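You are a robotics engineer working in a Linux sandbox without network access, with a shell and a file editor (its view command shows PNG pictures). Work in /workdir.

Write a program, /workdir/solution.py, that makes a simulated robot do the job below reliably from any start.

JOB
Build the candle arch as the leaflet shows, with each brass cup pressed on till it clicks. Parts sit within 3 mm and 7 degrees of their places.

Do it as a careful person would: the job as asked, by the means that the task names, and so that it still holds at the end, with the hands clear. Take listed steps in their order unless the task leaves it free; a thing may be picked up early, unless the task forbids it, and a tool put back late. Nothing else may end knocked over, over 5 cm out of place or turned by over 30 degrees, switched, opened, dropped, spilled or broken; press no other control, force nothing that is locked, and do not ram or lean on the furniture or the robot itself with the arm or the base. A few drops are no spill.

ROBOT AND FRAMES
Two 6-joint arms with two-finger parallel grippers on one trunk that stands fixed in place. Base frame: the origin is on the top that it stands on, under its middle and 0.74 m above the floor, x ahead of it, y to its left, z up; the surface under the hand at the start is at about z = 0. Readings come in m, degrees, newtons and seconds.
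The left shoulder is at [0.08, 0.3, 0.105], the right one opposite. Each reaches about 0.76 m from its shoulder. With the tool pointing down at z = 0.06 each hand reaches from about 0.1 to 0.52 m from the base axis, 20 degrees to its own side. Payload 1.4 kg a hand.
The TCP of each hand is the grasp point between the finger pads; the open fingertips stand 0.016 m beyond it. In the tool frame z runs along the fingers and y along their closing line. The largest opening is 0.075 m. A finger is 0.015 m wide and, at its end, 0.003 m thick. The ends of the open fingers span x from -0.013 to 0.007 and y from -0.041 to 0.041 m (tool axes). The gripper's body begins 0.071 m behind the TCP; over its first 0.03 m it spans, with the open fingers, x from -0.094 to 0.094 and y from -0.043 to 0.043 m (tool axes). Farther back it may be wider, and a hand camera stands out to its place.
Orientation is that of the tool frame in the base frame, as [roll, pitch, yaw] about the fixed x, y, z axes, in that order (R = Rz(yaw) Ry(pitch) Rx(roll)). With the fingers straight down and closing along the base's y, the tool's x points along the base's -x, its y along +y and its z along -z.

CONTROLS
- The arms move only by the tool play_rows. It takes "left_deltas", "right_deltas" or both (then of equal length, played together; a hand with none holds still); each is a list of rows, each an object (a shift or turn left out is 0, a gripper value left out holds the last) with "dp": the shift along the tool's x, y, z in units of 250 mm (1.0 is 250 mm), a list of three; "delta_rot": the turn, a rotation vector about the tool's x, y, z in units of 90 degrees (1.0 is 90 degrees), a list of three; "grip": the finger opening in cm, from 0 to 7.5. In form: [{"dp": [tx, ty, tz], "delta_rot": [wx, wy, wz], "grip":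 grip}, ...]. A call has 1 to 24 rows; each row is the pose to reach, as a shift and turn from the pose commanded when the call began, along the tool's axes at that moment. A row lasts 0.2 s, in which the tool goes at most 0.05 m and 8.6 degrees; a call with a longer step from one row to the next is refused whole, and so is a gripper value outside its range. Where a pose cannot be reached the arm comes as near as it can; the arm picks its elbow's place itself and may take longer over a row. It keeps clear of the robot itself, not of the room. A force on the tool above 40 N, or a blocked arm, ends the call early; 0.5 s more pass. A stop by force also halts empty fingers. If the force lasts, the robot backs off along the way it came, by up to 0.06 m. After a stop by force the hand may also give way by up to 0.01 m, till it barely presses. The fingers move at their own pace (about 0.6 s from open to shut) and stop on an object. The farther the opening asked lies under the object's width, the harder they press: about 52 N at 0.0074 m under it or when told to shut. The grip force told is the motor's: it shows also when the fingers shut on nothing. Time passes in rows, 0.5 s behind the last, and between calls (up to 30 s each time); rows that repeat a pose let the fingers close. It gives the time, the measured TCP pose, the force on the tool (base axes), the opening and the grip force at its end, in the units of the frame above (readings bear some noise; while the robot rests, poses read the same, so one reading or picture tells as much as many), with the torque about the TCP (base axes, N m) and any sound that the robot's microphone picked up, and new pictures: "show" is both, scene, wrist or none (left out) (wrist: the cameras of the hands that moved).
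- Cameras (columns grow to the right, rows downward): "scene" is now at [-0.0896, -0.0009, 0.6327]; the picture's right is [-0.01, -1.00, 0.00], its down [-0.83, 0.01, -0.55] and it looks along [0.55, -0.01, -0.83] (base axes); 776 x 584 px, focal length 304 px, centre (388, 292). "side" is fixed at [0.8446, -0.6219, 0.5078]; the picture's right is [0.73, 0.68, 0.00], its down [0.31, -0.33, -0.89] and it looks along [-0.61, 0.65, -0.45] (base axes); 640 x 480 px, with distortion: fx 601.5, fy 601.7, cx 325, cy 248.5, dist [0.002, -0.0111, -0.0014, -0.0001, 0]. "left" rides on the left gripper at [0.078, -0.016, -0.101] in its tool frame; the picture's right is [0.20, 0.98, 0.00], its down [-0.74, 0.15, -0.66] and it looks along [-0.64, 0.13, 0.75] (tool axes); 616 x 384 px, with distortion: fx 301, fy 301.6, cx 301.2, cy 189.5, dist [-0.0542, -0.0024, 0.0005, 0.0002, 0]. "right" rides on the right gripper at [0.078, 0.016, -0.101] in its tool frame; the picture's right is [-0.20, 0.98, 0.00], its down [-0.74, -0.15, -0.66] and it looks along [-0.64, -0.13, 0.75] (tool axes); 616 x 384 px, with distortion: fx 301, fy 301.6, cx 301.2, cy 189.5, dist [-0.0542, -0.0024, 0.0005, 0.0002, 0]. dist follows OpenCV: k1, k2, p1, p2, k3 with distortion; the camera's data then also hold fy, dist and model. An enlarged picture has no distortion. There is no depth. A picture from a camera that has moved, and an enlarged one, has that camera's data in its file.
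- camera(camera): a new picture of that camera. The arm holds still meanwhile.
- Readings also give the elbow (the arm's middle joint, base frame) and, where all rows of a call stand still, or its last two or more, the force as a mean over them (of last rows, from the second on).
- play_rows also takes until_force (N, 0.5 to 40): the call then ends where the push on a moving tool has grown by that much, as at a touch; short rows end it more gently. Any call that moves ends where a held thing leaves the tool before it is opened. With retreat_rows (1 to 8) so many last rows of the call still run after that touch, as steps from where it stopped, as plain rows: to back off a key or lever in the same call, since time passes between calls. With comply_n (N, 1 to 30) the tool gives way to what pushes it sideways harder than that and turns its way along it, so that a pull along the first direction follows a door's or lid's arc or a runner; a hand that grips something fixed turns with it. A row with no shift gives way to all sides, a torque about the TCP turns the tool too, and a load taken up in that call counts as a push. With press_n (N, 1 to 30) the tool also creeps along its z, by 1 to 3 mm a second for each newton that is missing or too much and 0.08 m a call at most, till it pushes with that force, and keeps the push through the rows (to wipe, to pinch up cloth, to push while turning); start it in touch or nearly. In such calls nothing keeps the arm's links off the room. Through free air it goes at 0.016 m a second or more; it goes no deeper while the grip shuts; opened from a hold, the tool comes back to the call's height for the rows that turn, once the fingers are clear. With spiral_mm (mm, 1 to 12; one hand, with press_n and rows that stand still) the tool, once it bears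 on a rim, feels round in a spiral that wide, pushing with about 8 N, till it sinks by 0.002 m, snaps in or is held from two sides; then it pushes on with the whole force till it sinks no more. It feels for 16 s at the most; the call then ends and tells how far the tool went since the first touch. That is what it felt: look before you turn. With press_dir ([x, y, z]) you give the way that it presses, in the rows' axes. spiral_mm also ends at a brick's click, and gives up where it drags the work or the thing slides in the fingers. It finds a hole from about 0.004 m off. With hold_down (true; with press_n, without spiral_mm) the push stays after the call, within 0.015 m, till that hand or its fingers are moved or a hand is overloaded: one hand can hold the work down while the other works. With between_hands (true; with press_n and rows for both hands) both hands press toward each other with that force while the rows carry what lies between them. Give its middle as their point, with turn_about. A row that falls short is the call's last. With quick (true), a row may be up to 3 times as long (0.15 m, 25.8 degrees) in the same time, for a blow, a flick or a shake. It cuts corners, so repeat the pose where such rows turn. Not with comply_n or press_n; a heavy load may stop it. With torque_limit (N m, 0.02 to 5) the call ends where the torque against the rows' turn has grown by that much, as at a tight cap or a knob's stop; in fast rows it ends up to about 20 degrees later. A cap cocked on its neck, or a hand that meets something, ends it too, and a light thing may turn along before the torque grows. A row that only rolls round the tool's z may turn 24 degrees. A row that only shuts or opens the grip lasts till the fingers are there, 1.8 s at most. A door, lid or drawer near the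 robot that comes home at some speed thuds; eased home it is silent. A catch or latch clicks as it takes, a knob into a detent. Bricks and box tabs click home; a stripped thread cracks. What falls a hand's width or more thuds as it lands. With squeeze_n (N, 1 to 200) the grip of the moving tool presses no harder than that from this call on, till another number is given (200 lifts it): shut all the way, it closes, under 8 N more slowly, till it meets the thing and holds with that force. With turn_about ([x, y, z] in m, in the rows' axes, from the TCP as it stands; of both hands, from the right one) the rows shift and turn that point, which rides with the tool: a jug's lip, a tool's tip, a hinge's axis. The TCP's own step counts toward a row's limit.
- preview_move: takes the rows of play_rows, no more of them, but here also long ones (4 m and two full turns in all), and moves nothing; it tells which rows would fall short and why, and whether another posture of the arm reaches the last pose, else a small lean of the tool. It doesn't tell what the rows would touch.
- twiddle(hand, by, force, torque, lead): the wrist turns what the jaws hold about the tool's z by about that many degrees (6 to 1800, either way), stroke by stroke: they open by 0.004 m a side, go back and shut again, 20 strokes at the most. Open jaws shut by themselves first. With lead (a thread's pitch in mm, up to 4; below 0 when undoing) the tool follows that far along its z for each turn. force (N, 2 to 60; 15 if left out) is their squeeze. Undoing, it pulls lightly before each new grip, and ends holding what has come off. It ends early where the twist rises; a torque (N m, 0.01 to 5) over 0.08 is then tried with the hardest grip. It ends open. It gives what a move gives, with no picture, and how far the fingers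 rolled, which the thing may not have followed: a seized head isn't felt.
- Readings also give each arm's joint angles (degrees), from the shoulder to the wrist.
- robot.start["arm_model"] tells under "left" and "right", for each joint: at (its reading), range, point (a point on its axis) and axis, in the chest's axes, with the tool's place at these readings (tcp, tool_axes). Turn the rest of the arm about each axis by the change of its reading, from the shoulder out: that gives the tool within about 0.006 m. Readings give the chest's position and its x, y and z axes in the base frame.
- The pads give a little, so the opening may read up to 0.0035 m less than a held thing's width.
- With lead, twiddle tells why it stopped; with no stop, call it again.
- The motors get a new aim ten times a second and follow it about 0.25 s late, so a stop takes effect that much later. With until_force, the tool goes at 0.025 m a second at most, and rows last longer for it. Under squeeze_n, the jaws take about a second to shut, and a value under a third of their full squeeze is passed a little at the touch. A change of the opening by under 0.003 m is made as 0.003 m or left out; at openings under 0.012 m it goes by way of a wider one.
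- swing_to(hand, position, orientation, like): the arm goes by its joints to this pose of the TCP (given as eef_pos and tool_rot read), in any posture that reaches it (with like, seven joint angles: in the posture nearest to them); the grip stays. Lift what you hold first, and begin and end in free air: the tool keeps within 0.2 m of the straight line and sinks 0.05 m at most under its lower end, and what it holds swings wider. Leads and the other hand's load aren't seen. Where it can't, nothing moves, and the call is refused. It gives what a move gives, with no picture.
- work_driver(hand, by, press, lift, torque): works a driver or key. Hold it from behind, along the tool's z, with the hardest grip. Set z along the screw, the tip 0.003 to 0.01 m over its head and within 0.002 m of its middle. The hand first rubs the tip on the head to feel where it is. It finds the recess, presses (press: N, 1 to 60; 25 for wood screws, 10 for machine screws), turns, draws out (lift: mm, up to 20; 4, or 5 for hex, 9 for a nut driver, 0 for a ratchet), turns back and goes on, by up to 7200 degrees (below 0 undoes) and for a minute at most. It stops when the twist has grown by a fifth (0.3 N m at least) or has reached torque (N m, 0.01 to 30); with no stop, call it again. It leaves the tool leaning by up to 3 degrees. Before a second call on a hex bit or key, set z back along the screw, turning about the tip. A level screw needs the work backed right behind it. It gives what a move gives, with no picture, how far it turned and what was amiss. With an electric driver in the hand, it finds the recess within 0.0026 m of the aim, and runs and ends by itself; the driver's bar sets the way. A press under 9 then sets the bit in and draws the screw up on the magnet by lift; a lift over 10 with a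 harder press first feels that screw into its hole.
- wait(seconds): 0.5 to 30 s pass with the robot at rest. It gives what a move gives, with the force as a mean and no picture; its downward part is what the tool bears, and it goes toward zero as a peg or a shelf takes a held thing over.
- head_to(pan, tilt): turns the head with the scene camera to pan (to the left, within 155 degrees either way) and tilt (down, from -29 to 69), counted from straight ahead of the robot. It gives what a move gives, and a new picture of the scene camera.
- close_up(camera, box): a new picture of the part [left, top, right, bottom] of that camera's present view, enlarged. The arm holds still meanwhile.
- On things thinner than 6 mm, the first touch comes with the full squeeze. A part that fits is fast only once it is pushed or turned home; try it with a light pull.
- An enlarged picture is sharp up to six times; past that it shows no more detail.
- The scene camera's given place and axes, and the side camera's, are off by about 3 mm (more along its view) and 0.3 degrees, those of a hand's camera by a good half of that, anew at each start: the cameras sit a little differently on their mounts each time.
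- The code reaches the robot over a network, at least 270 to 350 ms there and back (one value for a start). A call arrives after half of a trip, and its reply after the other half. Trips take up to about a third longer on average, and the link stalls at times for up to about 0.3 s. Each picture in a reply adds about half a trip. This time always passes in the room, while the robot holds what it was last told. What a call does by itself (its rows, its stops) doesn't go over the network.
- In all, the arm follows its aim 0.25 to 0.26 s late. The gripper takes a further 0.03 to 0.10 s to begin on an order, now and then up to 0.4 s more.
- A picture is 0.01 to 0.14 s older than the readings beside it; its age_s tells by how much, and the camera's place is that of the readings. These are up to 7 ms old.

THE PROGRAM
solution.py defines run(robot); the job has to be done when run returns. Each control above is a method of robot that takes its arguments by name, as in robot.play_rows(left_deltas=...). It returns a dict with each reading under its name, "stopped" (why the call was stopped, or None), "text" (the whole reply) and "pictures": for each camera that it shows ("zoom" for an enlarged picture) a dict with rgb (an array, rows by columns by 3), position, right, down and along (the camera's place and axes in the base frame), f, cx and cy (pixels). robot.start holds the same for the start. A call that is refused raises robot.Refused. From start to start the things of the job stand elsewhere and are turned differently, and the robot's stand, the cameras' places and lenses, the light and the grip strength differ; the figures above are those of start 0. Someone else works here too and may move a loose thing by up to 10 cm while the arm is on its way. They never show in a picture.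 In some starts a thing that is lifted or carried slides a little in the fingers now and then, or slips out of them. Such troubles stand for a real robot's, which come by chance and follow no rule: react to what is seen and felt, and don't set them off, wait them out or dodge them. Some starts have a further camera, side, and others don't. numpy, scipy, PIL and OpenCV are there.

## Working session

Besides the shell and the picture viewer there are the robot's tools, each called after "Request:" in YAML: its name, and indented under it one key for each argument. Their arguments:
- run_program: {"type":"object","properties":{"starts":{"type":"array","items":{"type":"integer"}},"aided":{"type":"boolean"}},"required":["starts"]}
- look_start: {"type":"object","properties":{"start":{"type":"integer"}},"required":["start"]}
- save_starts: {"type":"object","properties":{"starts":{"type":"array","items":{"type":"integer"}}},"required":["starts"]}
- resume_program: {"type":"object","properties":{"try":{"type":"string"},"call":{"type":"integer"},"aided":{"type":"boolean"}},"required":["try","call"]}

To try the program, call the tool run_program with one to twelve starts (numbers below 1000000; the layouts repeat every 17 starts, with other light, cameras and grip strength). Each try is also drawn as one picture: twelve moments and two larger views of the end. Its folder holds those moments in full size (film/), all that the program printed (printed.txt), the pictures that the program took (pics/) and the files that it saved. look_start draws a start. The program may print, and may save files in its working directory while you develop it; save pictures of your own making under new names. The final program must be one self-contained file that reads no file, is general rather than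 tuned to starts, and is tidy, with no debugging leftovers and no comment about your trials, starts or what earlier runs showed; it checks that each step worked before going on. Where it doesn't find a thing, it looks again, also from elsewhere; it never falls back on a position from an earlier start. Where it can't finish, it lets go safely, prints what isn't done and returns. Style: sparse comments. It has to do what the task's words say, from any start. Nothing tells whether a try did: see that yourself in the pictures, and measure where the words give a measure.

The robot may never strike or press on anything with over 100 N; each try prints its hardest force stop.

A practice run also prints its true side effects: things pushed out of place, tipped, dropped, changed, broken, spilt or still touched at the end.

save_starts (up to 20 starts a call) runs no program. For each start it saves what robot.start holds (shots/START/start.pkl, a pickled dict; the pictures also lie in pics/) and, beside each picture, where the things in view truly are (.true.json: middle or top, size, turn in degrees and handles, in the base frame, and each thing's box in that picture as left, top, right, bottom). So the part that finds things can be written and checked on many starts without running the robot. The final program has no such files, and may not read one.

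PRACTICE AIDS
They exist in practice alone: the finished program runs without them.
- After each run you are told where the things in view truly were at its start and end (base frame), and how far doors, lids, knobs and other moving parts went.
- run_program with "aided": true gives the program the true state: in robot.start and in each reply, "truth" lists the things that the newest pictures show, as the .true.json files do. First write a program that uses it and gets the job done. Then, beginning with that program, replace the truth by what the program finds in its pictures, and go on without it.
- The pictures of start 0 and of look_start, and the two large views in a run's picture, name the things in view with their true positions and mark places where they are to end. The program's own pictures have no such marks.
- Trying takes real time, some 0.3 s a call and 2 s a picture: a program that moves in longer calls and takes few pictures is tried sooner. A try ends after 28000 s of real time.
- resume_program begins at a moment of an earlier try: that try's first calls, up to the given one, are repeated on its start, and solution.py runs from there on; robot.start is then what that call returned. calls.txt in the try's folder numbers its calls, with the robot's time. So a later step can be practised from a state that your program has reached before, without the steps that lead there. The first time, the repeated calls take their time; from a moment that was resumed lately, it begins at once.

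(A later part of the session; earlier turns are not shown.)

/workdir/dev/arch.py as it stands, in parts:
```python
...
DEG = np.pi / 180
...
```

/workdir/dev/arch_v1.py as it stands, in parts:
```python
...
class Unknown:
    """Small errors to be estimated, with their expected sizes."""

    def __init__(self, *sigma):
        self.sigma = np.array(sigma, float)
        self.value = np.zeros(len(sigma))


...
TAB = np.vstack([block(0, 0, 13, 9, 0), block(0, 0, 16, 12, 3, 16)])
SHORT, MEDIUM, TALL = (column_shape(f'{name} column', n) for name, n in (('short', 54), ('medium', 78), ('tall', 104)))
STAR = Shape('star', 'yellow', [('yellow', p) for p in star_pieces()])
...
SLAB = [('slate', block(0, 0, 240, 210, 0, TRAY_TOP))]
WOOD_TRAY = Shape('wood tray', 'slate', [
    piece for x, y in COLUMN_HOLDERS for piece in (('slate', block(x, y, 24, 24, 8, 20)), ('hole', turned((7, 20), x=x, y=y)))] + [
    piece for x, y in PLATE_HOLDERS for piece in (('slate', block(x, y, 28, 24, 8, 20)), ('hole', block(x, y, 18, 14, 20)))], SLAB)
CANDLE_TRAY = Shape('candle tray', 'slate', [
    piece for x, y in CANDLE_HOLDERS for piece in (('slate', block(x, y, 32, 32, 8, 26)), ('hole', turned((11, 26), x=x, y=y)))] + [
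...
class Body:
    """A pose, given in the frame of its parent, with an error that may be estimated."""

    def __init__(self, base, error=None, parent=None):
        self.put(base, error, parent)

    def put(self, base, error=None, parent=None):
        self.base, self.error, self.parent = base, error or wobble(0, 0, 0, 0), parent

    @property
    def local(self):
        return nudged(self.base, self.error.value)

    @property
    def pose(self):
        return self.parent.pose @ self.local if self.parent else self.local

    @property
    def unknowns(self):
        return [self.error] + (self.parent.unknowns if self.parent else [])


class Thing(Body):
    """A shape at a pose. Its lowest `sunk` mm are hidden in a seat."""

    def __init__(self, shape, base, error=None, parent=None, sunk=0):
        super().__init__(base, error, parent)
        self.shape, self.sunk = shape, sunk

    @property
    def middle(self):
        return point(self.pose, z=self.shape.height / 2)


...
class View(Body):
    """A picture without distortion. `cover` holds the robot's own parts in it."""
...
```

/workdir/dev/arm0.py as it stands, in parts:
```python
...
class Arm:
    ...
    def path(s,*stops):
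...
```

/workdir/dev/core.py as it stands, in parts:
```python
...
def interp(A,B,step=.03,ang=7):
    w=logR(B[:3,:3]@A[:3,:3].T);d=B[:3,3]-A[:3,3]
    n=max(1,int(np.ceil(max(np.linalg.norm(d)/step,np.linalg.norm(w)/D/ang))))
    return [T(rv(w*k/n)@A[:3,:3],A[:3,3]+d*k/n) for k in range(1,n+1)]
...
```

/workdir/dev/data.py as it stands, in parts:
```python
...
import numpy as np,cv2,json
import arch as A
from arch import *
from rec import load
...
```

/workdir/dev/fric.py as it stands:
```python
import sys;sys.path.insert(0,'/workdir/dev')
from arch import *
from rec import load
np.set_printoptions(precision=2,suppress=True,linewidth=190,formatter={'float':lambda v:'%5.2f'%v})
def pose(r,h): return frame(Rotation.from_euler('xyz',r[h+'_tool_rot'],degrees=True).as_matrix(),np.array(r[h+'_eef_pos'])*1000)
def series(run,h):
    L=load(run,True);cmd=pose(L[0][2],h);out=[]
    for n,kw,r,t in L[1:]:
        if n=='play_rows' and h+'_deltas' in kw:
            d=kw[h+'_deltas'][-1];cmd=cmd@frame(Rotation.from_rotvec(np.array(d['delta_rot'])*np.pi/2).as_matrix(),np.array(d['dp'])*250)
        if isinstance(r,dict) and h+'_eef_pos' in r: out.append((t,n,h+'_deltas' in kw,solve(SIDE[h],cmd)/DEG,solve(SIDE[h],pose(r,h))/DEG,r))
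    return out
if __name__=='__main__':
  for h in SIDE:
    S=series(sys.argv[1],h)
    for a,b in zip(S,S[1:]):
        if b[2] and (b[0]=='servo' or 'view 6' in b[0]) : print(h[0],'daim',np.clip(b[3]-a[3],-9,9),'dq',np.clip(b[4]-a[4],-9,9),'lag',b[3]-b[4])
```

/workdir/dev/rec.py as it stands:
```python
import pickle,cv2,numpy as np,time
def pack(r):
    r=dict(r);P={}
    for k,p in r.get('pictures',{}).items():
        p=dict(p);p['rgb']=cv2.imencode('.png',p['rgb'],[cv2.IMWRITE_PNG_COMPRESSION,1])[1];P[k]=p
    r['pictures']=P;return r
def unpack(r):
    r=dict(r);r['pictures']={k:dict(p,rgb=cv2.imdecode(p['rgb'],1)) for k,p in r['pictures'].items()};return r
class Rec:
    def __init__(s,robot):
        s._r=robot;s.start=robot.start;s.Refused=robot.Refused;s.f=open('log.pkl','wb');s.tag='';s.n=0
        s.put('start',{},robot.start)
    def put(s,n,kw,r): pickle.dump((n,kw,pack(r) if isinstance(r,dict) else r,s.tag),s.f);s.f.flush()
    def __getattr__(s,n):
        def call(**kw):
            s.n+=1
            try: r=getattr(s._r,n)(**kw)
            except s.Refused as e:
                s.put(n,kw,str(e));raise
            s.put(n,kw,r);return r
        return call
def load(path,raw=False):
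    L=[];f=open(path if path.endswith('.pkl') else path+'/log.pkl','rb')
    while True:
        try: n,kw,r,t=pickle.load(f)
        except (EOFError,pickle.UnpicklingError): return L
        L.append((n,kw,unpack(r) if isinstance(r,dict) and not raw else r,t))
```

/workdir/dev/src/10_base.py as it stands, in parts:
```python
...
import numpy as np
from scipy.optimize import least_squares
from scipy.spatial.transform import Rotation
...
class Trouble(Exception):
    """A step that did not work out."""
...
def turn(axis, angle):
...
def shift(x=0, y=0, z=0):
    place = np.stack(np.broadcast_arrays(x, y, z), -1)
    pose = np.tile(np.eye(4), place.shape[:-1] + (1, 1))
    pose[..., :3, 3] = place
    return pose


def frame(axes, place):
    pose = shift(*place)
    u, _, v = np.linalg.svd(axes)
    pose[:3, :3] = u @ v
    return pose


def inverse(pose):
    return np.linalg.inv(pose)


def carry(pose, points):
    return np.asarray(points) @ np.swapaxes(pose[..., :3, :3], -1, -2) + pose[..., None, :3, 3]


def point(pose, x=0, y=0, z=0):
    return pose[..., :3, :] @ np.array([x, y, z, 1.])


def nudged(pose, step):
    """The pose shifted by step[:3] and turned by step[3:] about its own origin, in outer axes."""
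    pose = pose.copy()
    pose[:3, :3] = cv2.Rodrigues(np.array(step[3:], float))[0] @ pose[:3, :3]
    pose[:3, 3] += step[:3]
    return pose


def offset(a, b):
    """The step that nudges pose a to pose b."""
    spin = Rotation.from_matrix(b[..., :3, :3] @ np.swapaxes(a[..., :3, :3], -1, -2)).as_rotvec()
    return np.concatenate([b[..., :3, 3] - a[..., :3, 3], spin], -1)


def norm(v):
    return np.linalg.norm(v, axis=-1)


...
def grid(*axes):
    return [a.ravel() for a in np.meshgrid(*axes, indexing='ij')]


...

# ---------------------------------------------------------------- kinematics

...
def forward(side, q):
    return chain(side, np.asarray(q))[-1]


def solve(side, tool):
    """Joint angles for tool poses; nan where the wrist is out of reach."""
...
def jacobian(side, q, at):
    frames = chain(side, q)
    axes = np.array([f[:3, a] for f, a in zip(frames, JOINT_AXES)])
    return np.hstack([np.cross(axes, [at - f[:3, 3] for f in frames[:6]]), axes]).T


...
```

```bash
cd /workdir && head -12 runs/011_start5/printed.txt; cat > dev/stiff.py <<'E'
import sys;sys.path.insert(0,'/workdir/dev')
from fric import *
S=series('runs/011_start5','left');blocks=[];prev=''
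for t,n,m,cmd,q,r in S:
    if t=='press':
        if prev!='press': blocks.append([])
        qq=q*DEG;J=jacobian(1,qq,forward(1,qq)[:3,3]);J[:3]/=1000
        blocks[-1].append(np.r_[(cmd-q)*DEG,-J.T@np.r_[r['left_wrist_force'],r['left_wrist_torque']]])
    prev=t
B=np.vstack([np.array(b)-np.mean(b,0) for b in blocks])
for j in range(6):
    k=B[:,j]@B[:,6+j]/(B[:,j]@B[:,j]);print(j,'K',k,'res',np.std(B[:,6+j]-k*B[:,j]),'range',np.std(B[:,6+j]),'inv',(B[:,6+j]@B[:,6+j])/(B[:,j]@B[:,6+j]))
for b in blocks: print(np.c_[np.array(b)[:,:6]/DEG,np.array(b)[:,6:]])
E
python3 dev/stiff.py
```

```text
STOP stopped in row 16 (left hand): the force on the tool changed by as much as was asked; the commanded pose now lies on the row's line, as far along as the tool got
0 0 (0, 0, -5) [-1.0, -0.3, 1.2] [-0.04, 0.0, 0.01] [ 0.1  0.2 -0.2] [ 0.03  0.18 -0.15  0.17 -0.01  0.13] None
0 0 (0, 0, -12) [2.0, -2.9, 11.1] [-0.06, -0.03, 0.03] [-0.3 -0.3 -0.7] [-0.03  0.16 -0.02 -0.04 -0.1   0.07] None
0 0 (0, 0, -20) [0.9, -1.3, 13.3] [-0.04, -0.06, 0.02] [ 0.1  0.2 -1.1] [ 0.09  0.16  0.08 -0.14 -0.1   0.09] None
0 0 (3, 0, -20) [0.5, 0.2, 7.6] [-0.07, 0.03, 0.02] [ 0.4 -0.1 -0.8] [ 0.03  0.13  0.02 -0.15 -0.    0.13] None
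0 0 (-3, 0, -20) [2.6, -2.9, 15.3] [-0.05, -0.05, 0.03] [-1.8 -0.4 -1. ] [-0.21  0.3  -0.07  0.16 -0.22 -0.01] None
0 0 (0, 3, -20) [-0.1, -3.0, 12.3] [-0.06, -0.03, -0.01] [-0.2  1.4 -1.1] [ 0.16  0.3  -0.02  0.22 -0.12  0.26] None
0 0 (0, -3, -20) [0.1, 0.2, 8.8] [-0.02, -0.04, 0.0] [ 0.1 -0.6 -0.9] [ 0.04  0.27 -0.12 -0.06 -0.2   0.14] None
0 0 (0, 0, -28) [0.1, -4.0, 17.4] [-0.02, -0.04, -0.01] [ 0.5  1.1 -1.9] [ 0.44  0.49 -0.08  0.07 -0.52  0.54] None
0 0 (0, 0, -12) [-0.5, 0.9, 3.4] [-0.04, -0.02, 0.0] [-0.4  0.2 -0.6] [ 0.19  0.41 -0.3   0.37 -0.52  0.49] None
0 0 (0, 0, -3) [-0.7, -0.9, -0.5] [-0.02, 0.02, 0.03] [-0.4 -0.3  0.1] [ 0.11  0.26 -0.3   0.33 -0.51  0.6 ] None
STOP stopped in row 12 (left hand): the force on the tool changed by as much as was asked; the commanded pose now lies on the row's line, as far along as the tool got
0 K 21.983299323916047 res 0.42175450661824454 range 0.4269256592639988 inv 912.9899109995746
1 K 200.74436446310315 res 0.5647188391857622 range 1.6544447455095577 inv 227.21725242090918
2 K 171.37147984625835 res 1.6512322654204203 range 1.7205577123209297 inv 2170.3203519877197
3 K 22.490992238062844 res 0.24045788200796506 range 0.3368264659323015 inv 45.866518157427706
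4 K 13.618888972075498 res 0.09237991403850292 range 0.1638086812472921 inv 19.970206710370082
5 K 5.807602237593814 res 0.04561263238827645 range 0.052962780842388826 inv 22.484006730008765
[[ 0.01  2.16  2.57 -4.72  0.38  0.08  0.27  0.32  0.14 -0.10  0.19  0.05]
 [ 0.06  2.47  2.60 -4.79  0.49  0.14 -0.02  3.29  3.35  0.42  0.05  0.04]
 [-0.06  2.80  2.67 -5.02  0.51  0.13 -0.01  3.70  3.10 -0.14  0.01  0.03]
 [ 0.17  2.55  2.48 -5.42  0.78  0.71 -0.17  2.05  1.51 -0.26 -0.01 -0.00]
 [ 0.15  2.70  2.90 -4.43 -0.28  0.12 -0.16  4.42  4.24  0.31 -0.04  0.02]
 [ 0.02  2.71  2.88 -4.35  0.81  0.56  0.52  3.49  3.15  0.07  0.35  0.08]
 [-0.08  2.36  2.59 -5.66 -0.20 -0.02 -0.06  2.35  1.65 -0.37 -0.03 -0.01]
 [-0.32  2.81  3.00 -5.08  0.94  0.21  0.65  4.89  4.38  0.03  0.42  0.10]
 [-0.08  1.93  2.71 -4.73  0.57  0.24 -0.03  0.85  0.33 -0.36 -0.00 -0.01]
 [ 0.01  1.71  2.51 -4.32  0.35  0.12  0.28 -0.10  0.02  0.10  0.21  0.08]]
[[ 0.28  7.72  7.73 -14.60 -0.23  0.24 -0.33  0.41  0.54  0.15 -0.18 -0.05]
 [ 0.09  8.35  7.58 -13.84 -0.19  0.25 -0.09  2.95  3.37  0.77 -0.06 -0.01]
 [-0.13  9.06  7.44 -12.92 -0.08  0.07  0.05  4.03  4.48  0.95  0.02  0.06]
 [-0.01  8.39  7.63 -14.11  0.53  0.56  0.26  3.10  2.92  0.26  0.16  0.07]
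 [ 0.02  8.64  8.02 -13.08 -0.53  0.02  0.07  4.71  4.94  0.83  0.02 -0.00]
 [ 0.15  8.74  7.75 -12.74  0.61  0.46  0.25  4.63  4.52  0.57  0.19  0.06]
 [-0.41  8.37  7.56 -14.15 -0.14 -0.38 -0.16  3.34  3.13  0.32 -0.12  0.01]
 [-0.36  9.02  7.87 -12.72  0.75  0.36  0.28  5.16  5.78  1.23  0.18  0.12]
 [ 0.03  7.90  7.61 -14.46  0.28  0.22  0.01  0.57  0.41 -0.04  0.03  0.04]
 [ 0.03  7.40  7.63 -15.22  0.23  0.11 -0.13 -0.26 -0.61 -0.34 -0.10 -0.06]]
[[-0.08 10.00  6.71 -16.55 -0.82 -0.43  0.48  1.11  1.38  0.28 -0.12 -0.06]
 [-0.06 10.22  6.78 -16.62 -1.30 -0.66  0.65  2.23  2.54  0.40 -0.36 -0.10]
 [ 0.06 10.87  6.53 -16.55 -1.87 -0.71  1.01  3.13  3.02  0.09 -0.52 -0.17]
 [ 0.22 10.35  6.66 -17.03 -1.17 -0.16  1.00  2.33  2.06 -0.08 -0.26 -0.13]
 [ 0.06 10.98  6.32 -15.64 -2.26 -0.91  1.47  4.03  4.20  0.35 -0.50 -0.15]
 [-0.00 10.94  6.58 -15.60 -1.05 -0.45  1.89  3.89  3.50 -0.09 -0.22 -0.09]
 [ 0.06 10.43  6.26 -16.89 -2.14 -1.05  0.31  2.17  1.65 -0.31 -0.51 -0.16]
 [ 0.22 11.12  6.46 -16.05 -2.48 -1.10  1.93  5.01  4.72  0.07 -0.57 -0.22]
 [-0.28 10.31  6.47 -16.05 -0.44 -0.34  1.01  1.80  1.68  0.02 -0.02 -0.01]
 [-0.33  9.74  6.63 -16.18  0.20 -0.20 -0.29 -0.17 -0.64 -0.40 -0.02 -0.02]]
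```

```bash
cd /workdir && cat > dev/stiff.py <<'E'
import sys;sys.path.insert(0,'/workdir/dev')
from fric import *
L=load('runs/011_start5',True);h='left';cmd=pose(L[0][2],h);blocks=[];prev=''
for n,kw,r,t in L[1:]:
    d=kw[h+'_deltas'][-1];cmd=cmd@frame(Rotation.from_rotvec(np.array(d['delta_rot'])*np.pi/2).as_matrix(),np.array(d['dp'])*250)
    if r['stopped']: cmd=pose(r,h);blocks.append([]);print(r['text'][:1500] if len(blocks)==1 else '')
    if t=='press' or r['stopped']:
        qq=solve(1,pose(r,h));J=jacobian(1,qq,forward(1,qq)[:3,3]);J[:3]/=1000
        B=turn(Z,-qq[0])[:3,:3];o=offset(pose(r,h),cmd)
        blocks[-1].append(np.r_[(solve(1,cmd)-qq)/DEG,-J.T@np.r_[r['left_wrist_force'],r['left_wrist_torque']],B@o[:3],B@o[3:]/DEG,B@r['left_wrist_force']])
for b in blocks: print(np.array(b))
E
python3 dev/stiff.py
```

```text
time: 8.3
left_eef_pos: [0.224, 0.0697, 0.0174]
left_tool_rot: [-179.9, 0.1, 128.4]
left_wrist_force: [0.1, 0.1, 1.6]
left_wrist_torque: [-0.02, -0.04, -0.05]
left_finger_gap: 0.0
left_grip_force: 44.8
left_joint angles: [54.1, 16.5, 0.0, 110.8, 52.7, 89.9, 2.5]
left_elbow: [0.116, 0.2231, 0.3581]
right_eef_pos: [0.3992, -0.2973, 0.1312]
right_tool_rot: [179.6, 0.4, -179.5]
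right_wrist_force: [-0.4, 0.5, 0.2]
right_wrist_torque: [0.01, 0.02, 0.03]
right_finger_gap: 0.075
right_grip_force: 0.0
right_joint angles: [0.3, 24.8, 0.0, 72.7, 82.0, 89.6, -0.2]
right_elbow: [0.1909, -0.2991, 0.3449]
left joints allow a turn about the tool's z of: [120.0, -120.0]
chest position: [-0.0002, 0.0001, 0.1051]
chest axes: [[1.0, 0.0, 0.0], [0.0, 1.0, 0.0], [0.0, 0.0, 1.0]]
head pan, tilt: [4.8, 54.8]
stopped in row 16 (left hand): the force on the tool changed by as much as was asked; the commanded pose now lies on the row's line, as far along as the tool got


[[ 0.00  0.00  0.00  0.00  0.00  0.00  0.01  0.46  0.33 -0.04 -0.04 -0.06  0.00  0.00  0.00  0.00  0.00  0.00 -0.02  0.14  1.60]
 [-0.03  0.01  0.29 -0.38  0.02 -0.12  0.27  0.32  0.14 -0.10  0.19  0.05 -0.12 -0.17 -1.26  0.02 -0.08  0.10 -0.34 -0.99  1.20]
 [ 0.03  0.29  0.35 -0.46  0.13 -0.06 -0.02  3.29  3.35  0.42  0.05  0.04 -0.62  0.49 -2.80  0.13  0.18  0.09  3.52 -0.08 11.10]
 [-0.09  0.58  0.47 -0.69  0.15 -0.07 -0.01  3.70  3.10 -0.14  0.01  0.03 -0.85 -0.08 -4.74  0.15  0.36 -0.02  1.58 -0.04 13.30]
 [ 0.14  0.37  0.24 -1.08  0.43  0.50 -0.17  2.05  1.51 -0.26 -0.01 -0.00  2.54  2.33 -3.31  0.43 -0.47 -0.36  0.13  0.52  7.60]
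 [ 0.11  0.47  0.70 -0.11 -0.64 -0.08 -0.16  4.42  4.24  0.31 -0.04  0.02 -4.48 -1.39 -4.41 -0.64  1.06  0.20  3.87  0.42 15.30]
 [-0.02  0.48  0.69 -0.02  0.45  0.36  0.52  3.49  3.15  0.07  0.35  0.08 -4.81  1.49 -4.39  0.44  1.15 -0.38  2.37 -1.85 12.30]
 [-0.12  0.19  0.34 -1.32 -0.56 -0.23 -0.06  2.35  1.65 -0.37 -0.03 -0.01  3.22 -2.38 -2.93 -0.56 -0.79  0.11 -0.10  0.20  8.80]
 [-0.36  0.56  0.84 -0.76  0.58  0.01  0.65  4.89  4.38  0.03  0.42  0.10 -2.79 -0.07 -5.87  0.58  0.64 -0.37  3.28 -2.29 17.40]
 [-0.11 -0.22  0.43 -0.39  0.21  0.04 -0.03  0.85  0.33 -0.36 -0.00 -0.01 -0.57  0.11 -0.68  0.21 -0.19 -0.15 -1.02  0.13  3.40]
 [-0.02 -0.40  0.18  0.03 -0.00 -0.08  0.28 -0.10  0.02  0.10  0.21  0.08 -0.58 -0.19  1.26 -0.00 -0.19  0.06  0.32 -1.10 -0.50]]
[[ 0.00  0.00  0.00  0.00  0.00  0.00  0.16  0.60  0.46 -0.02  0.11  0.03  0.00  0.00  0.00  0.00  0.00  0.00 -0.99 -0.53  2.60]
 [ 0.33 -0.02  0.41  0.69 -0.17 -0.05 -0.33  0.41  0.54  0.15 -0.18 -0.05 -5.19  1.07 -3.05 -0.17  1.07  0.29  0.22  1.19  1.60]
 [ 0.13  0.44  0.35  1.52 -0.14 -0.04 -0.09  2.95  3.37  0.77 -0.06 -0.01 -8.85  0.18 -5.87 -0.14  2.31  0.10 -0.49  0.35 11.60]
 [-0.09  0.97  0.32  2.51 -0.03 -0.22  0.05  4.03  4.48  0.95  0.02  0.06 -13.52 -0.66 -9.28 -0.13  3.80  0.10 -1.23 -0.35 16.10]
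 [ 0.03  0.44  0.43  1.26  0.59  0.27  0.26  3.10  2.92  0.26  0.16  0.07 -8.33  2.05 -5.92  0.64  2.14  0.08 -3.05 -1.02 13.10]
 [ 0.06  0.51  0.91  2.36 -0.49 -0.28  0.07  4.71  4.94  0.83  0.02 -0.00 -15.84 -1.36 -10.03 -0.56  3.78  0.08 -2.47 -0.22 19.20]
 [ 0.19  0.61  0.65  2.72  0.66  0.16  0.25  4.63  4.52  0.57  0.19  0.06 -15.95  2.89 -9.48  0.65  3.99  0.35 -3.80 -0.87 19.20]
 [-0.37  0.45  0.34  1.21 -0.08 -0.67 -0.16  3.34  3.13  0.32 -0.12  0.01 -7.52 -2.51 -5.44 -0.39  1.98  0.18 -3.29  0.38 13.90]
 [-0.32  0.75  0.86  2.79  0.79  0.06  0.28  5.16  5.78  1.23  0.18  0.12 -17.72  0.86 -11.14  0.74  4.40 -0.01 -1.23 -1.21 20.60]
 [ 0.07  0.12  0.31  0.85  0.34 -0.07  0.01  0.57  0.41 -0.04  0.03  0.04 -5.42  1.29 -3.34  0.26  1.28  0.30 -1.06 -0.11  2.50]
 [ 0.08 -0.18  0.21  0.01  0.29 -0.17 -0.13 -0.26 -0.61 -0.34 -0.10 -0.06 -1.00  1.10 -0.30  0.17  0.03  0.37 -1.23  0.50 -0.60]]
[[ 0.00  0.00  0.00  0.00  0.00  0.00  0.09  0.14  0.07 -0.07  0.00 -0.02  0.00  0.00  0.00  0.00  0.00  0.00 -0.14 -0.38  0.70]
 [ 0.03  0.04  0.23 -0.20 -0.86 -0.06  0.48  1.11  1.38  0.28 -0.12 -0.06 -0.65 -2.12 -2.24 -0.86  0.04  0.03  1.94 -1.12  3.90]
 [ 0.06  0.15  0.43 -0.28 -1.34 -0.30  0.65  2.23  2.54  0.40 -0.36 -0.10 -1.61 -3.40 -4.11 -1.35  0.14  0.23  3.07 -1.52  8.00]
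 [ 0.17  0.68  0.31 -0.22 -1.91 -0.35  1.01  3.13  3.02  0.09 -0.52 -0.17 -2.10 -4.38 -6.72 -1.92  0.58  0.36  2.31 -3.05 12.00]
 [ 0.33  0.26  0.35 -0.71 -1.20  0.20  1.00  2.33  2.06 -0.08 -0.26 -0.13 -0.18 -1.41 -4.21 -1.19  0.01  0.09  1.07 -3.25  9.10]
 [ 0.17  0.77  0.13  0.69 -2.29 -0.54  1.47  4.03  4.20  0.35 -0.50 -0.15 -4.65 -5.52 -6.57 -2.31  1.30  0.52  4.06 -4.41 15.20]
 [ 0.11  0.70  0.41  0.73 -1.08 -0.08  1.89  3.89  3.50 -0.09 -0.22 -0.09 -6.51 -2.35 -5.42 -1.08  1.79  0.13  1.90 -6.53 15.20]
 [ 0.17  0.40 -0.12 -0.55 -2.18 -0.69  0.31  2.17  1.65 -0.31 -0.51 -0.16  2.44 -5.29 -4.71 -2.21 -0.64  0.61 -0.02 -1.26  8.90]
 [ 0.33  0.81  0.39  0.27 -2.51 -0.74  1.93  5.01  4.72  0.07 -0.57 -0.22 -4.77 -5.46 -8.14 -2.54  1.06  0.84  3.33 -6.17 19.30]
 [-0.17  0.36 -0.01  0.31 -0.47  0.03  1.01  1.80  1.68  0.02 -0.02 -0.01 -1.45 -2.00 -2.00 -0.47  0.67 -0.22  1.07 -3.48  6.90]
 [-0.22 -0.07 -0.01  0.19  0.17  0.18 -0.29 -0.17 -0.64 -0.40 -0.02 -0.02 -0.35 -0.51  0.73  0.17  0.20 -0.36 -1.85  0.46 -0.10]]
```

```bash
cd /workdir
sed -i 's/^import arch as A/import arch_v1 as A/;s/^from arch import/from arch_v1 import/' dev/data.py dev/fric.py
python3 - <<'E'
import re
p='/workdir/dev/src/10_base.py';s=open(p).read()
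s=s[:s.index('# ---------------------------------------------------------------- kinematics')]
s=s.replace("from scipy.optimize import least_squares","from scipy.optimize import linear_sum_assignment")
s+='''def raised(pose, height):
    return shift(z=height) @ pose


# ---------------------------------------------------------------- kinematics, in the frame of an arm's base

JOINT_AXES = (Z, Y, Y, Y, Z, X)
LINKS = ((0, 0, 0), (20, 0, 104.9), (0, 0, 264), (245, 0, 60), (74, 0, 0), (0, 0, 0))
FLANGE = shift(166.3, 0, -44) @ turn(Y, 90 * DEG)
LIMITS = np.array([[-147, -87, -68, -88, -88, -118], [147, 117, 83, 88, 88, 118]]) * DEG
DOWN = turn(Y, np.pi)


def chain(q):
    """Frames of the six joints and of the tool."""
    frames, pose = [], np.eye(4)
    for j, link in enumerate(LINKS):
        pose = pose @ shift(*link) @ turn(JOINT_AXES[j], q[..., j])
        frames.append(pose)
    return frames + [pose @ FLANGE]


def solve(tool):
    """Joint angles for tool poses; nan where the wrist is out of reach."""
    wrist = tool @ inverse(FLANGE)
    x, y, z = np.moveaxis(wrist[..., :3, 3], -1, 0)
    yaw = np.arctan2(y, x)
    w = turn(Z, -yaw) @ wrist
    pitch = np.arctan2(-w[..., 2, 0], w[..., 0, 0])
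    out = np.hypot(x, y) - LINKS[1][0] - LINKS[4][0] * np.cos(pitch)
    up = z - LINKS[1][2] + LINKS[4][0] * np.sin(pitch)
    upper, fore, span = LINKS[2][2], np.hypot(LINKS[3][0], LINKS[3][2]), np.hypot(out, up)
    with np.errstate(invalid='ignore'):
        shoulder = np.arctan2(out, up) - np.arccos((upper ** 2 + span ** 2 - fore ** 2) / (2 * upper * span))
        elbow = np.arccos((span ** 2 - upper ** 2 - fore ** 2) / (2 * upper * fore))
    elbow = elbow - np.arctan2(LINKS[3][0], LINKS[3][2])
    return np.stack([yaw, shoulder, elbow, pitch - shoulder - elbow, np.arcsin(np.clip(w[..., 1, 0], -1, 1)),
                     np.arctan2(-w[..., 1, 2], w[..., 1, 1])], -1)


def jacobian(frames, at):
    """How a point on the tool moves with each joint."""
    return np.array([np.cross(f[:3, axis], at - f[:3, 3]) for f, axis in zip(frames, JOINT_AXES)]).T
'''
open(p,'w').write(s)
E
cat > dev/src/20_things.py <<'E'
# ---------------------------------------------------------------- shapes

def turned(*profile, x=0, y=0):
    a = np.arange(24) * 15 * DEG
    return np.vstack([np.c_[x + r * np.cos(a), y + r * np.sin(a), np.full(24, z)] for r, z in profile])


def block(x, y, length, width, *heights):
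    u, v, z = grid(np.linspace(-.5, .5, 2 + int(length // 40)), np.linspace(-.5, .5, 2 + int(width // 40)), heights)
    return np.c_[x + u * length, y + v * width, z]


def plate(outline):
    return np.array([(x, y, z) for x, z in outline for y in (-6, 6)], float)


def solid(points):
    """Middle, half sizes and corner radius of the box or cylinder around the points."""
    middle, half = (points.max(0) + points.min(0)) / 2, np.ptp(points, axis=0) / 2
    radius = half[0] * (norm((points - middle)[:, :2]).max() < half[0] + .1)
    return middle, half - (radius, radius, 0), radius


class Shape:
    """Convex pieces, each with a colour. Flat pieces hide nothing.

    A part can rest at the tilts in `rests`, and be gripped at each (height, width, spin) in `grips`.
    """

    def __init__(self, name, colour, pieces, flat=(), rests=(), grips=(), spins=36):
        self.name, self.colour, self.flat = name, colour, len(flat)
        self.pieces = list(flat) + [piece if isinstance(piece, tuple) else (colour, piece) for piece in pieces]
        self.points = np.vstack([points for _, points in self.pieces])
        self.height = self.points[:, 2].max()
        self.size = norm(self.points - (0, 0, self.height / 2)).max()
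        self.solids = [solid(points) for colour, points in self.pieces if colour != 'hole']
        self.rests, self.grips = np.array(rests) * DEG, grips
        self.spins = turn(Z, np.arange(spins) * 2 * np.pi / spins)


def column(name, n, heights):
    return Shape(f'{name} column', 'red', [('beech', turned((4.5, 0), (6, 3), (6, 16))),
                                           turned((11, 16), (11, 20.5), (7.8, 22.5)),
                                           turned((7.8, 22.5), (11, 29), (11, n - 19), (7.8, n - 13)),
                                           turned((7.8, n - 13), (11, n - 11), (11, n - 7)),
                                           ('beech', turned((4.5, n - 7), (4.5, n - 2), (3.2, n)))],
                 rests=(0, 90), grips=[(height, 22, 0) for height in heights])


def star_pieces():
    a = np.arange(12) * 36 * DEG
    r = np.where(np.arange(12) % 2, 12, 24)
    rim = np.c_[r * np.sin(a), 38 + r * np.cos(a)]
    return [TAB, plate([(-3.8, 16), (3.8, 16), (-3.8, 28), (3.8, 28)])] + \
        [plate([(0, 38), *rim[k:k + 3]]) for k in range(1, 10, 2)]


def heart_pieces():
    a = np.arange(16) * 22.5 * DEG
    lobe = [(0, 18), (8, 18), *np.c_[10.5 + 10.5 * np.cos(a), 41.5 + 10.5 * np.sin(a)]]
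    return [TAB, plate([(-8, 16), (8, 16), (-8, 20), (8, 20)]), plate(lobe), plate(lobe) * (-1, 1, 1)]


TAB = np.vstack([block(0, 0, 13, 9, 0), block(0, 0, 16, 12, 3, 16)])
SHORT, MEDIUM, TALL = column('short', 54, (33, 39)), column('medium', 78, (45, 57, 34)), column('tall', 104, (62, 82, 42))
STAR = Shape('star', 'yellow', star_pieces(), rests=(0, 90), grips=[(36, 12, 0), (45.4, 45.7, 90)], spins=2)
HEART = Shape('heart', 'white', heart_pieces(), rests=(0, 90), grips=[(33, 12, 0), (41.5, 42, 90)], spins=2)
CUP = Shape('cup', 'brass', [turned((r, low), (r, high)) for r, low, high in ((10, 0, 9), (20, 9, 10.5), (13, 10.5, 27))],
            rests=(0, 48, 113, 180), grips=[(20, 26, 0), (22.5, 26, 0), (2.5, 20, 0)])
CANDLE = Shape('candle', 'white', [turned((8.5, 0), (10, 3), (10, 76), (7, 81), (2, 84))],
               rests=(0, 90), grips=[(48, 20, 0), (64, 20, 0), (34, 20, 0)])
KIT = {STAR: 1, HEART: 2, SHORT: 2, MEDIUM: 2, TALL: 1, CUP: 5, CANDLE: 5}

FOOT_TOP, TRAY_TOP = 28, 8
HOLES = [(x, 17) for x in (-120, 120, -60, 60, 0)]
SLOTS = [(x, -27) for x in (0, -90, 90)]
FOOT = Shape('foot', 'green', [], [('green', block(0, 0, 310, 90, 3, FOOT_TOP))]
             + [('hole', turned((6.2, FOOT_TOP), x=x, y=y)) for x, y in HOLES]
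             + [('hole', block(x, y, 16.6, 12.6, FOOT_TOP)) for x, y in SLOTS])

COLUMN_HOLDERS = [(0, 0), (-85, 0), (85, 0), (-45, 68), (45, 68)]
PLATE_HOLDERS = [(-80, -68), (0, -68), (80, -68)]
CANDLE_HOLDERS = [(x, 70) for x in (-96, -48, 0, 48, 96)]
CUP_PEGS = [(-42, -5), (42, -5), (-82, -72), (0, -72), (82, -72)]
SLAB = [('slate', block(0, 0, 240, 210, 0, TRAY_TOP))]
WOOD_TRAY = Shape('wood tray', 'slate', [
    piece for x, y in COLUMN_HOLDERS for piece in (block(x, y, 24, 24, 8, 21), ('hole', turned((7, 21), x=x, y=y)))] + [
    piece for x, y in PLATE_HOLDERS for piece in (block(x, y, 28, 24, 8, 21), ('hole', block(x, y, 18, 14, 21)))], SLAB)
CANDLE_TRAY = Shape('candle tray', 'slate', [
    piece for x, y in CANDLE_HOLDERS for piece in (block(x, y, 32, 32, 8, 25), ('hole', turned((11, 25), x=x, y=y)))] + [
    ('beech', turned((4, 8), (4, 14), (3, 15), x=x, y=y)) for x, y in CUP_PEGS], SLAB)
STOCK = {WOOD_TRAY: list(zip((HEART, STAR, HEART, TALL), PLATE_HOLDERS + COLUMN_HOLDERS)),
         CANDLE_TRAY: [(CANDLE, holder) for holder in CANDLE_HOLDERS]}

LEAFLET_LEAN = turn(Y, 32 * DEG)
LEAFLET = Shape('leaflet', 'other', [block(14, 0, 36, 435, -4, 150, 308)])
BASKET = Shape('basket', 'other', [block(0, 0, 274, 178, 0, 80), block(0, 0, 210, 130, 80, 108)])
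POLE = Shape('pole', 'robot', [turned((25, 0), (25, 560)), turned((55, -10), (55, 40))])
PLINTH = Shape('plinth', 'robot', [turned((42, 0), (42, 145)), block(0, 0, 76, 204, 0, 6)])
UPPER_ARM = Shape('upper arm', 'robot', [block(0, 0, 76, 76, -30, 130, 300)])
PALM = Shape('palm', 'robot', [block(-42, 0, 102, 120, -60, -110)])
FINGER_CUTS = [[(x, y, z) for x in (back, 8.1) for y in (inner, outer)] for z, inner, outer, back in (
    (13.6, -.45, 1.75, -3.9), (1.6, -.25, 3.9, -15.8), (-13.9, .55, 6.7, -29.5), (-48, 3.4, 21, -63), (-57, 3.2, 24, -69))]
FINGERS = {side: Shape('finger', 'robot', [np.vstack(FINGER_CUTS[k:k + 3]) * (1, side, 1) for k in range(3)]) for side in (1, -1)}


# ---------------------------------------------------------------- things

class Unknown:
    """Small errors to be estimated, with their expected sizes."""

    def __init__(self, *sigma):
        self.sigma = np.array(sigma, float)
        self.value = np.zeros(len(sigma))


def wobble(side, up, tip, spin):
    return Unknown(side, side, up, tip * DEG, tip * DEG, spin * DEG)


class Body:
    """A pose, given in the frame of its parent, with an error that may be estimated."""

    def __init__(self, base, error=None, parent=None):
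        self.put(base, error, parent)

    def put(self, base, error=None, parent=None):
        self.base, self.error, self.parent = base, error or wobble(0, 0, 0, 0), parent

    def expect(self, error):
        """Keeps the present estimate, with a fresh error."""
        self.put(self.local, error, self.parent)

    @property
    def local(self):
        return nudged(self.base, self.error.value)

    @property
    def pose(self):
        return self.parent.pose @ self.local if self.parent else self.local

    @property
    def unknowns(self):
        return [self.error] + (self.parent.unknowns if self.parent else [])


class Thing(Body):
    """A shape at a pose. Its lowest `sunk` mm are hidden in a seat."""

    def __init__(self, shape, base, error=None, parent=None, sunk=0):
        super().__init__(base, error, parent)
        self.shape, self.sunk = shape, sunk

    @property
    def middle(self):
        return point(self.pose, z=self.shape.height / 2)

    @property
    def top(self):
        return carry(self.pose, self.shape.points)[:, 2].max()


def clearance(balls, things, far=40):
    """For each row of balls (x, y, z, radius), the least distance to the things."""
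    flat, room = balls.reshape(-1, 4), np.full(balls[..., 0].size, float(far))
    for thing in things:
        low = np.flatnonzero(flat[:, 2] - flat[:, 3] < thing.top + far)
        near = low[norm(flat[low, :3] - thing.middle) < thing.shape.size + flat[low, 3] + far]
        local = carry(inverse(thing.pose), flat[near, :3])
        for middle, half, radius in thing.shape.solids if len(near) else ():
            x, y, z = (abs(local - middle) - half).T
            side = np.hypot(np.maximum(x, 0), np.maximum(y, 0)) - radius
            room[near] = np.minimum(room[near], np.hypot(np.maximum(side, 0), np.maximum(z, 0)) - flat[near, 3])
    return room.reshape(balls.shape[:-1]).min(-1)


def carry_balls(pose, balls):
    centres = carry(pose, balls[..., :3])
    return np.concatenate([centres, np.broadcast_to(balls[..., 3:], centres.shape[:-1] + (1,))], -1)
E
cat > dev/src/50_arm.py <<'E'
# ---------------------------------------------------------------- arms

GAIN = np.array([1, 1, 1, 1, .985, 1])
STIFFNESS = np.array([330, 300, 350, 28, 15, 15]) * 1000
SLACK = np.array([.03, .08, .06, .15, .16, .16]) * DEG
FINGER_BALLS = np.array([(x, thick / 2, z, thick / 2) for z, thick, back, count in (
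    (14.5, 3, -7, 3), (7, 3.6, -12, 3), (-1, 4.6, -19, 3), (-10, 6.5, -27, 3), (-21, 10, -37, 3), (-33, 15, -49, 3), (-50, 22, -65, 3))
    for x in np.linspace(7 - thick / 2, back + thick / 2, count)])
PALM_BALLS = np.array([(x, y, -83, 18) for x in (-80, -56, -32, -8) for y in (-29, 0, 29)] + [(-44, 0, -125, 34)])
LIMB_BALLS = ((1, [(0, 0, 264, 50)]), (2, [(60, 0, 60, 42), (150, 0, 60, 38), (245, 0, 60, 44)]), (4, [(0, 0, 0, 40), (0, 0, 52, 38)]))


def camera_pose(picture):
    return frame(np.c_[picture['right'], picture['down'], picture['along']], np.array(picture['position']) * 1000)


class Posture(Body):
    """The tool of an arm at one reading."""

    def __init__(self, arm):
        super().__init__(None, Unknown(*np.array([.1, .12, .12, .25, .2, .15]) * DEG), arm.stand)
        self.read, self.zero, self.known_for = arm.read, arm.zero, None

    @property
    def local(self):
        q = self.read * GAIN + self.zero.value + self.error.value
        if not np.array_equal(q, self.known_for):
            self.known_for, self.base = q, chain(q)[-1]
        return self.base

    @property
    def unknowns(self):
        return [self.zero] + super().unknowns


class Arm:
    """One arm. Its angles q are as read; its poses are corrected by what the pictures have told."""

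    def __init__(self, robot, hand, side):
        self.robot, self.hand, self.side, self.reading = robot, hand, side, robot.start
        self.home = shift(60, 300 * side)
        self.stand = Body(nudged(self.home, (0, 0, 0, 0, -DEG, 0)), Unknown(12, 2.5, 2, .25 * DEG, .5 * DEG, .05 * DEG))
        self.zero = Unknown(*np.array([.4, .7, .4, 2.8, 1.5, 3.2]) * DEG)
        self.mount = wobble(1.8, 1.8, .15, .15)
        self.eye = inverse(self.home @ chain(self.read)[-1]) @ camera_pose(robot.start['pictures'][hand])
        self.goal, self.slack, self.push = self.read, np.zeros(6), np.zeros(6)
        self.posture, self.opening = Posture(self), self.gap
        self.load = self.grasp = self.hold = None
        self.parked = np.array([135 * side, 15, -30, 80, 0, 0]) * DEG

    @property
    def read(self):
        axes = Rotation.from_euler('xyz', self.reading[f'{self.hand}_tool_rot'], degrees=True).as_matrix()
        return solve(inverse(self.home) @ frame(axes, np.array(self.reading[f'{self.hand}_eef_pos']) * 1000))

    @property
    def gap(self):
        return self.reading[f'{self.hand}_finger_gap'] * 1000

    @property
    def force(self):
        return np.array(self.reading[f'{self.hand}_wrist_force'])

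    @property
    def tool(self):
        return self.frames(self.read)[-1]

    @property
    def in_hand(self):
        return inverse(self.posture.pose) @ self.load.pose

    def frames(self, q):
        stand = self.stand.pose
        return [stand @ f for f in chain(q * GAIN + self.zero.value + self.posture.error.value)]

    def angles(self, tool):
        return (solve(inverse(self.stand.pose) @ tool) - self.zero.value - self.posture.error.value) / GAIN

    def margin(self, q):
        """Degrees to the nearest joint limit."""
        spare = np.minimum(q + np.minimum(self.zero.value, 0) - LIMITS[0], LIMITS[1] - q - np.maximum(self.zero.value, 0))
        return np.nan_to_num(spare.min(-1) / DEG, nan=-90)

    def hand_balls(self, opening):
        """Balls that fill the hand, in the tool frame, for one or more openings."""
        fingers = FINGER_BALLS + np.multiply.outer(opening, [[0, .5, 0, 0]])
        camera = [(*point(self.eye), 19), (50, -11 * self.side, -106, 10), (25, -6 * self.side, -110, 10)]
        rest = np.broadcast_to(np.vstack([PALM_BALLS, camera]), fingers.shape[:-2] + (len(PALM_BALLS) + 3, 4))
        return np.concatenate([fingers, fingers * (1, -1, 1, 1), rest], -2)

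    def room(self, q, balls, things):
        """How clear the arm and the balls on its tool are of the things, the table and its own upper arm."""
        frames = self.frames(q)
        hand = carry_balls(frames[-1], balls)
        whole = np.concatenate([hand] + [carry_balls(frames[j], np.array(limb, float)) for j, limb in LIMB_BALLS], -2)
        x, y, z = np.moveaxis(carry(inverse(frames[1]), hand[..., :3]), -1, 0)
        own = np.sqrt(x ** 2 + y ** 2 + (z - np.clip(z, 0, 264)) ** 2) - 45 - hand[..., 3]
        return np.minimum.reduce([clearance(whole, things), own.min(-1), 2 * (whole[..., 2] - whole[..., 3]).min(-1)])

    def rows(self, goals, push=0):
        """Rows to the goals, each a little beyond, to overcome the joints' friction."""
        back, rows = inverse(chain(self.goal + self.slack + self.push)[-1]), []
        for goal in goals:
            self.slack = np.clip(self.slack + 10 * (goal - self.goal), -SLACK, SLACK)
            self.goal, self.push = goal, push
            step = offset(np.eye(4), back @ chain(goal + self.slack + push)[-1])
            rows.append({'dp': (step[:3] / 250).tolist(), 'delta_rot': (step[3:] / (90 * DEG)).tolist(), 'grip': self.opening / 10})
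        return rows

    def play(self, goals, push=0, **options):
        """Moves through the goals. Tells whether a touch that was asked for ended the move."""
        for k in range(0, len(goals), 24):
            try:
                self.reading = self.robot.play_rows(**{f'{self.hand}_deltas': self.rows(goals[k:k + 24], push)}, **options)
            except self.robot.Refused as why:
                self.rebase()
                raise Trouble(f'a move was refused: {why}')
            stopped = self.reading['stopped']
            if stopped:
                self.rebase()
            if self.load and self.gap < self.grasp.width - 6:
                raise Trouble(f'the {self.load.shape.name} left the fingers')
            if stopped and 'until_force' not in options:
                raise Trouble(f'the {self.hand} arm was stopped: {stopped}')
            if stopped:
                return True
        return False

    def rebase(self):
        """Takes the reading for the commanded pose, as holds in free air and after a stop."""
        self.goal, self.push = self.read, 0

    def paced(self, fine, pace=42):
        """Picks goals from a fine path, at most `pace` mm apart."""
        poses = chain(fine)[-1]
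        step = offset(poses[:-1], poses[1:])
        spent = np.r_[0, np.cumsum(np.maximum(norm(step[:, :3]) / pace, norm(step[:, 3:]) / (7 * DEG)) + 1e-9)]
        marks = np.linspace(0, spent[-1], int(np.ceil(spent[-1])) + 1)[1:]
        return np.column_stack([np.interp(marks, spent, angle) for angle in fine.T])

    def glide(self, tool, pace=12, **options):
        """Moves the tool in a straight line."""
        start = self.frames(self.goal)[-1]
        fine = self.angles(np.array([nudged(start, share * offset(start, tool)) for share in np.linspace(0, 1, 12)]))
        if self.margin(fine[-1]) < -1 or np.isnan(fine).any():
            raise Trouble('a pose is out of reach')
        return self.play(self.paced(fine, pace), **options)

    def settle(self, tool, within=.8):
        """Brings the tool to a pose in free air, correcting what the soft joints leave over."""
        for _ in range(4):
            self.rebase()
            self.glide(tool)
            miss = offset(self.tool, tool)
            if norm(miss[:2]) < within and abs(miss[2]) < 2 * within:
                break

    def grip(self, opening):
        self.opening = opening
        self.play([self.goal] * 2)

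    def press(self, force):
        """Leans on the goal with a force, by leading each joint as far as it will give."""
        frames = self.frames(self.goal)
        push = jacobian(frames, point(frames[-1] @ self.in_hand)).T @ force / STIFFNESS
        steps = int(np.ceil(abs(push - self.push).max() / (2 * DEG)))
        for lead in np.linspace(self.push + 0 * push, push, max(steps, 1) + 1)[1:]:
            self.play([self.goal] * 2, lead)

    def look(self, box=None):
        """A view from the hand's camera, of all that it sees or enlarged."""
        if box is None:
            picture = self.robot.camera(camera=self.hand)['pictures'][self.hand]
        else:
            picture = self.robot.close_up(camera=self.hand, box=box)['pictures']['zoom']
        if not np.array_equal(self.posture.read, self.read):
            self.posture = Posture(self)
        if self.load:
            self.hold.parent.parent = self.posture
        cover = [Thing(finger, shift(y=side * self.gap / 2), parent=self.posture) for side, finger in FINGERS.items()]
        return View(picture, self.eye, self.mount, self.posture, cover + [Thing(PALM, np.eye(4), parent=self.posture)])
E
```

```text
(no output)
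```

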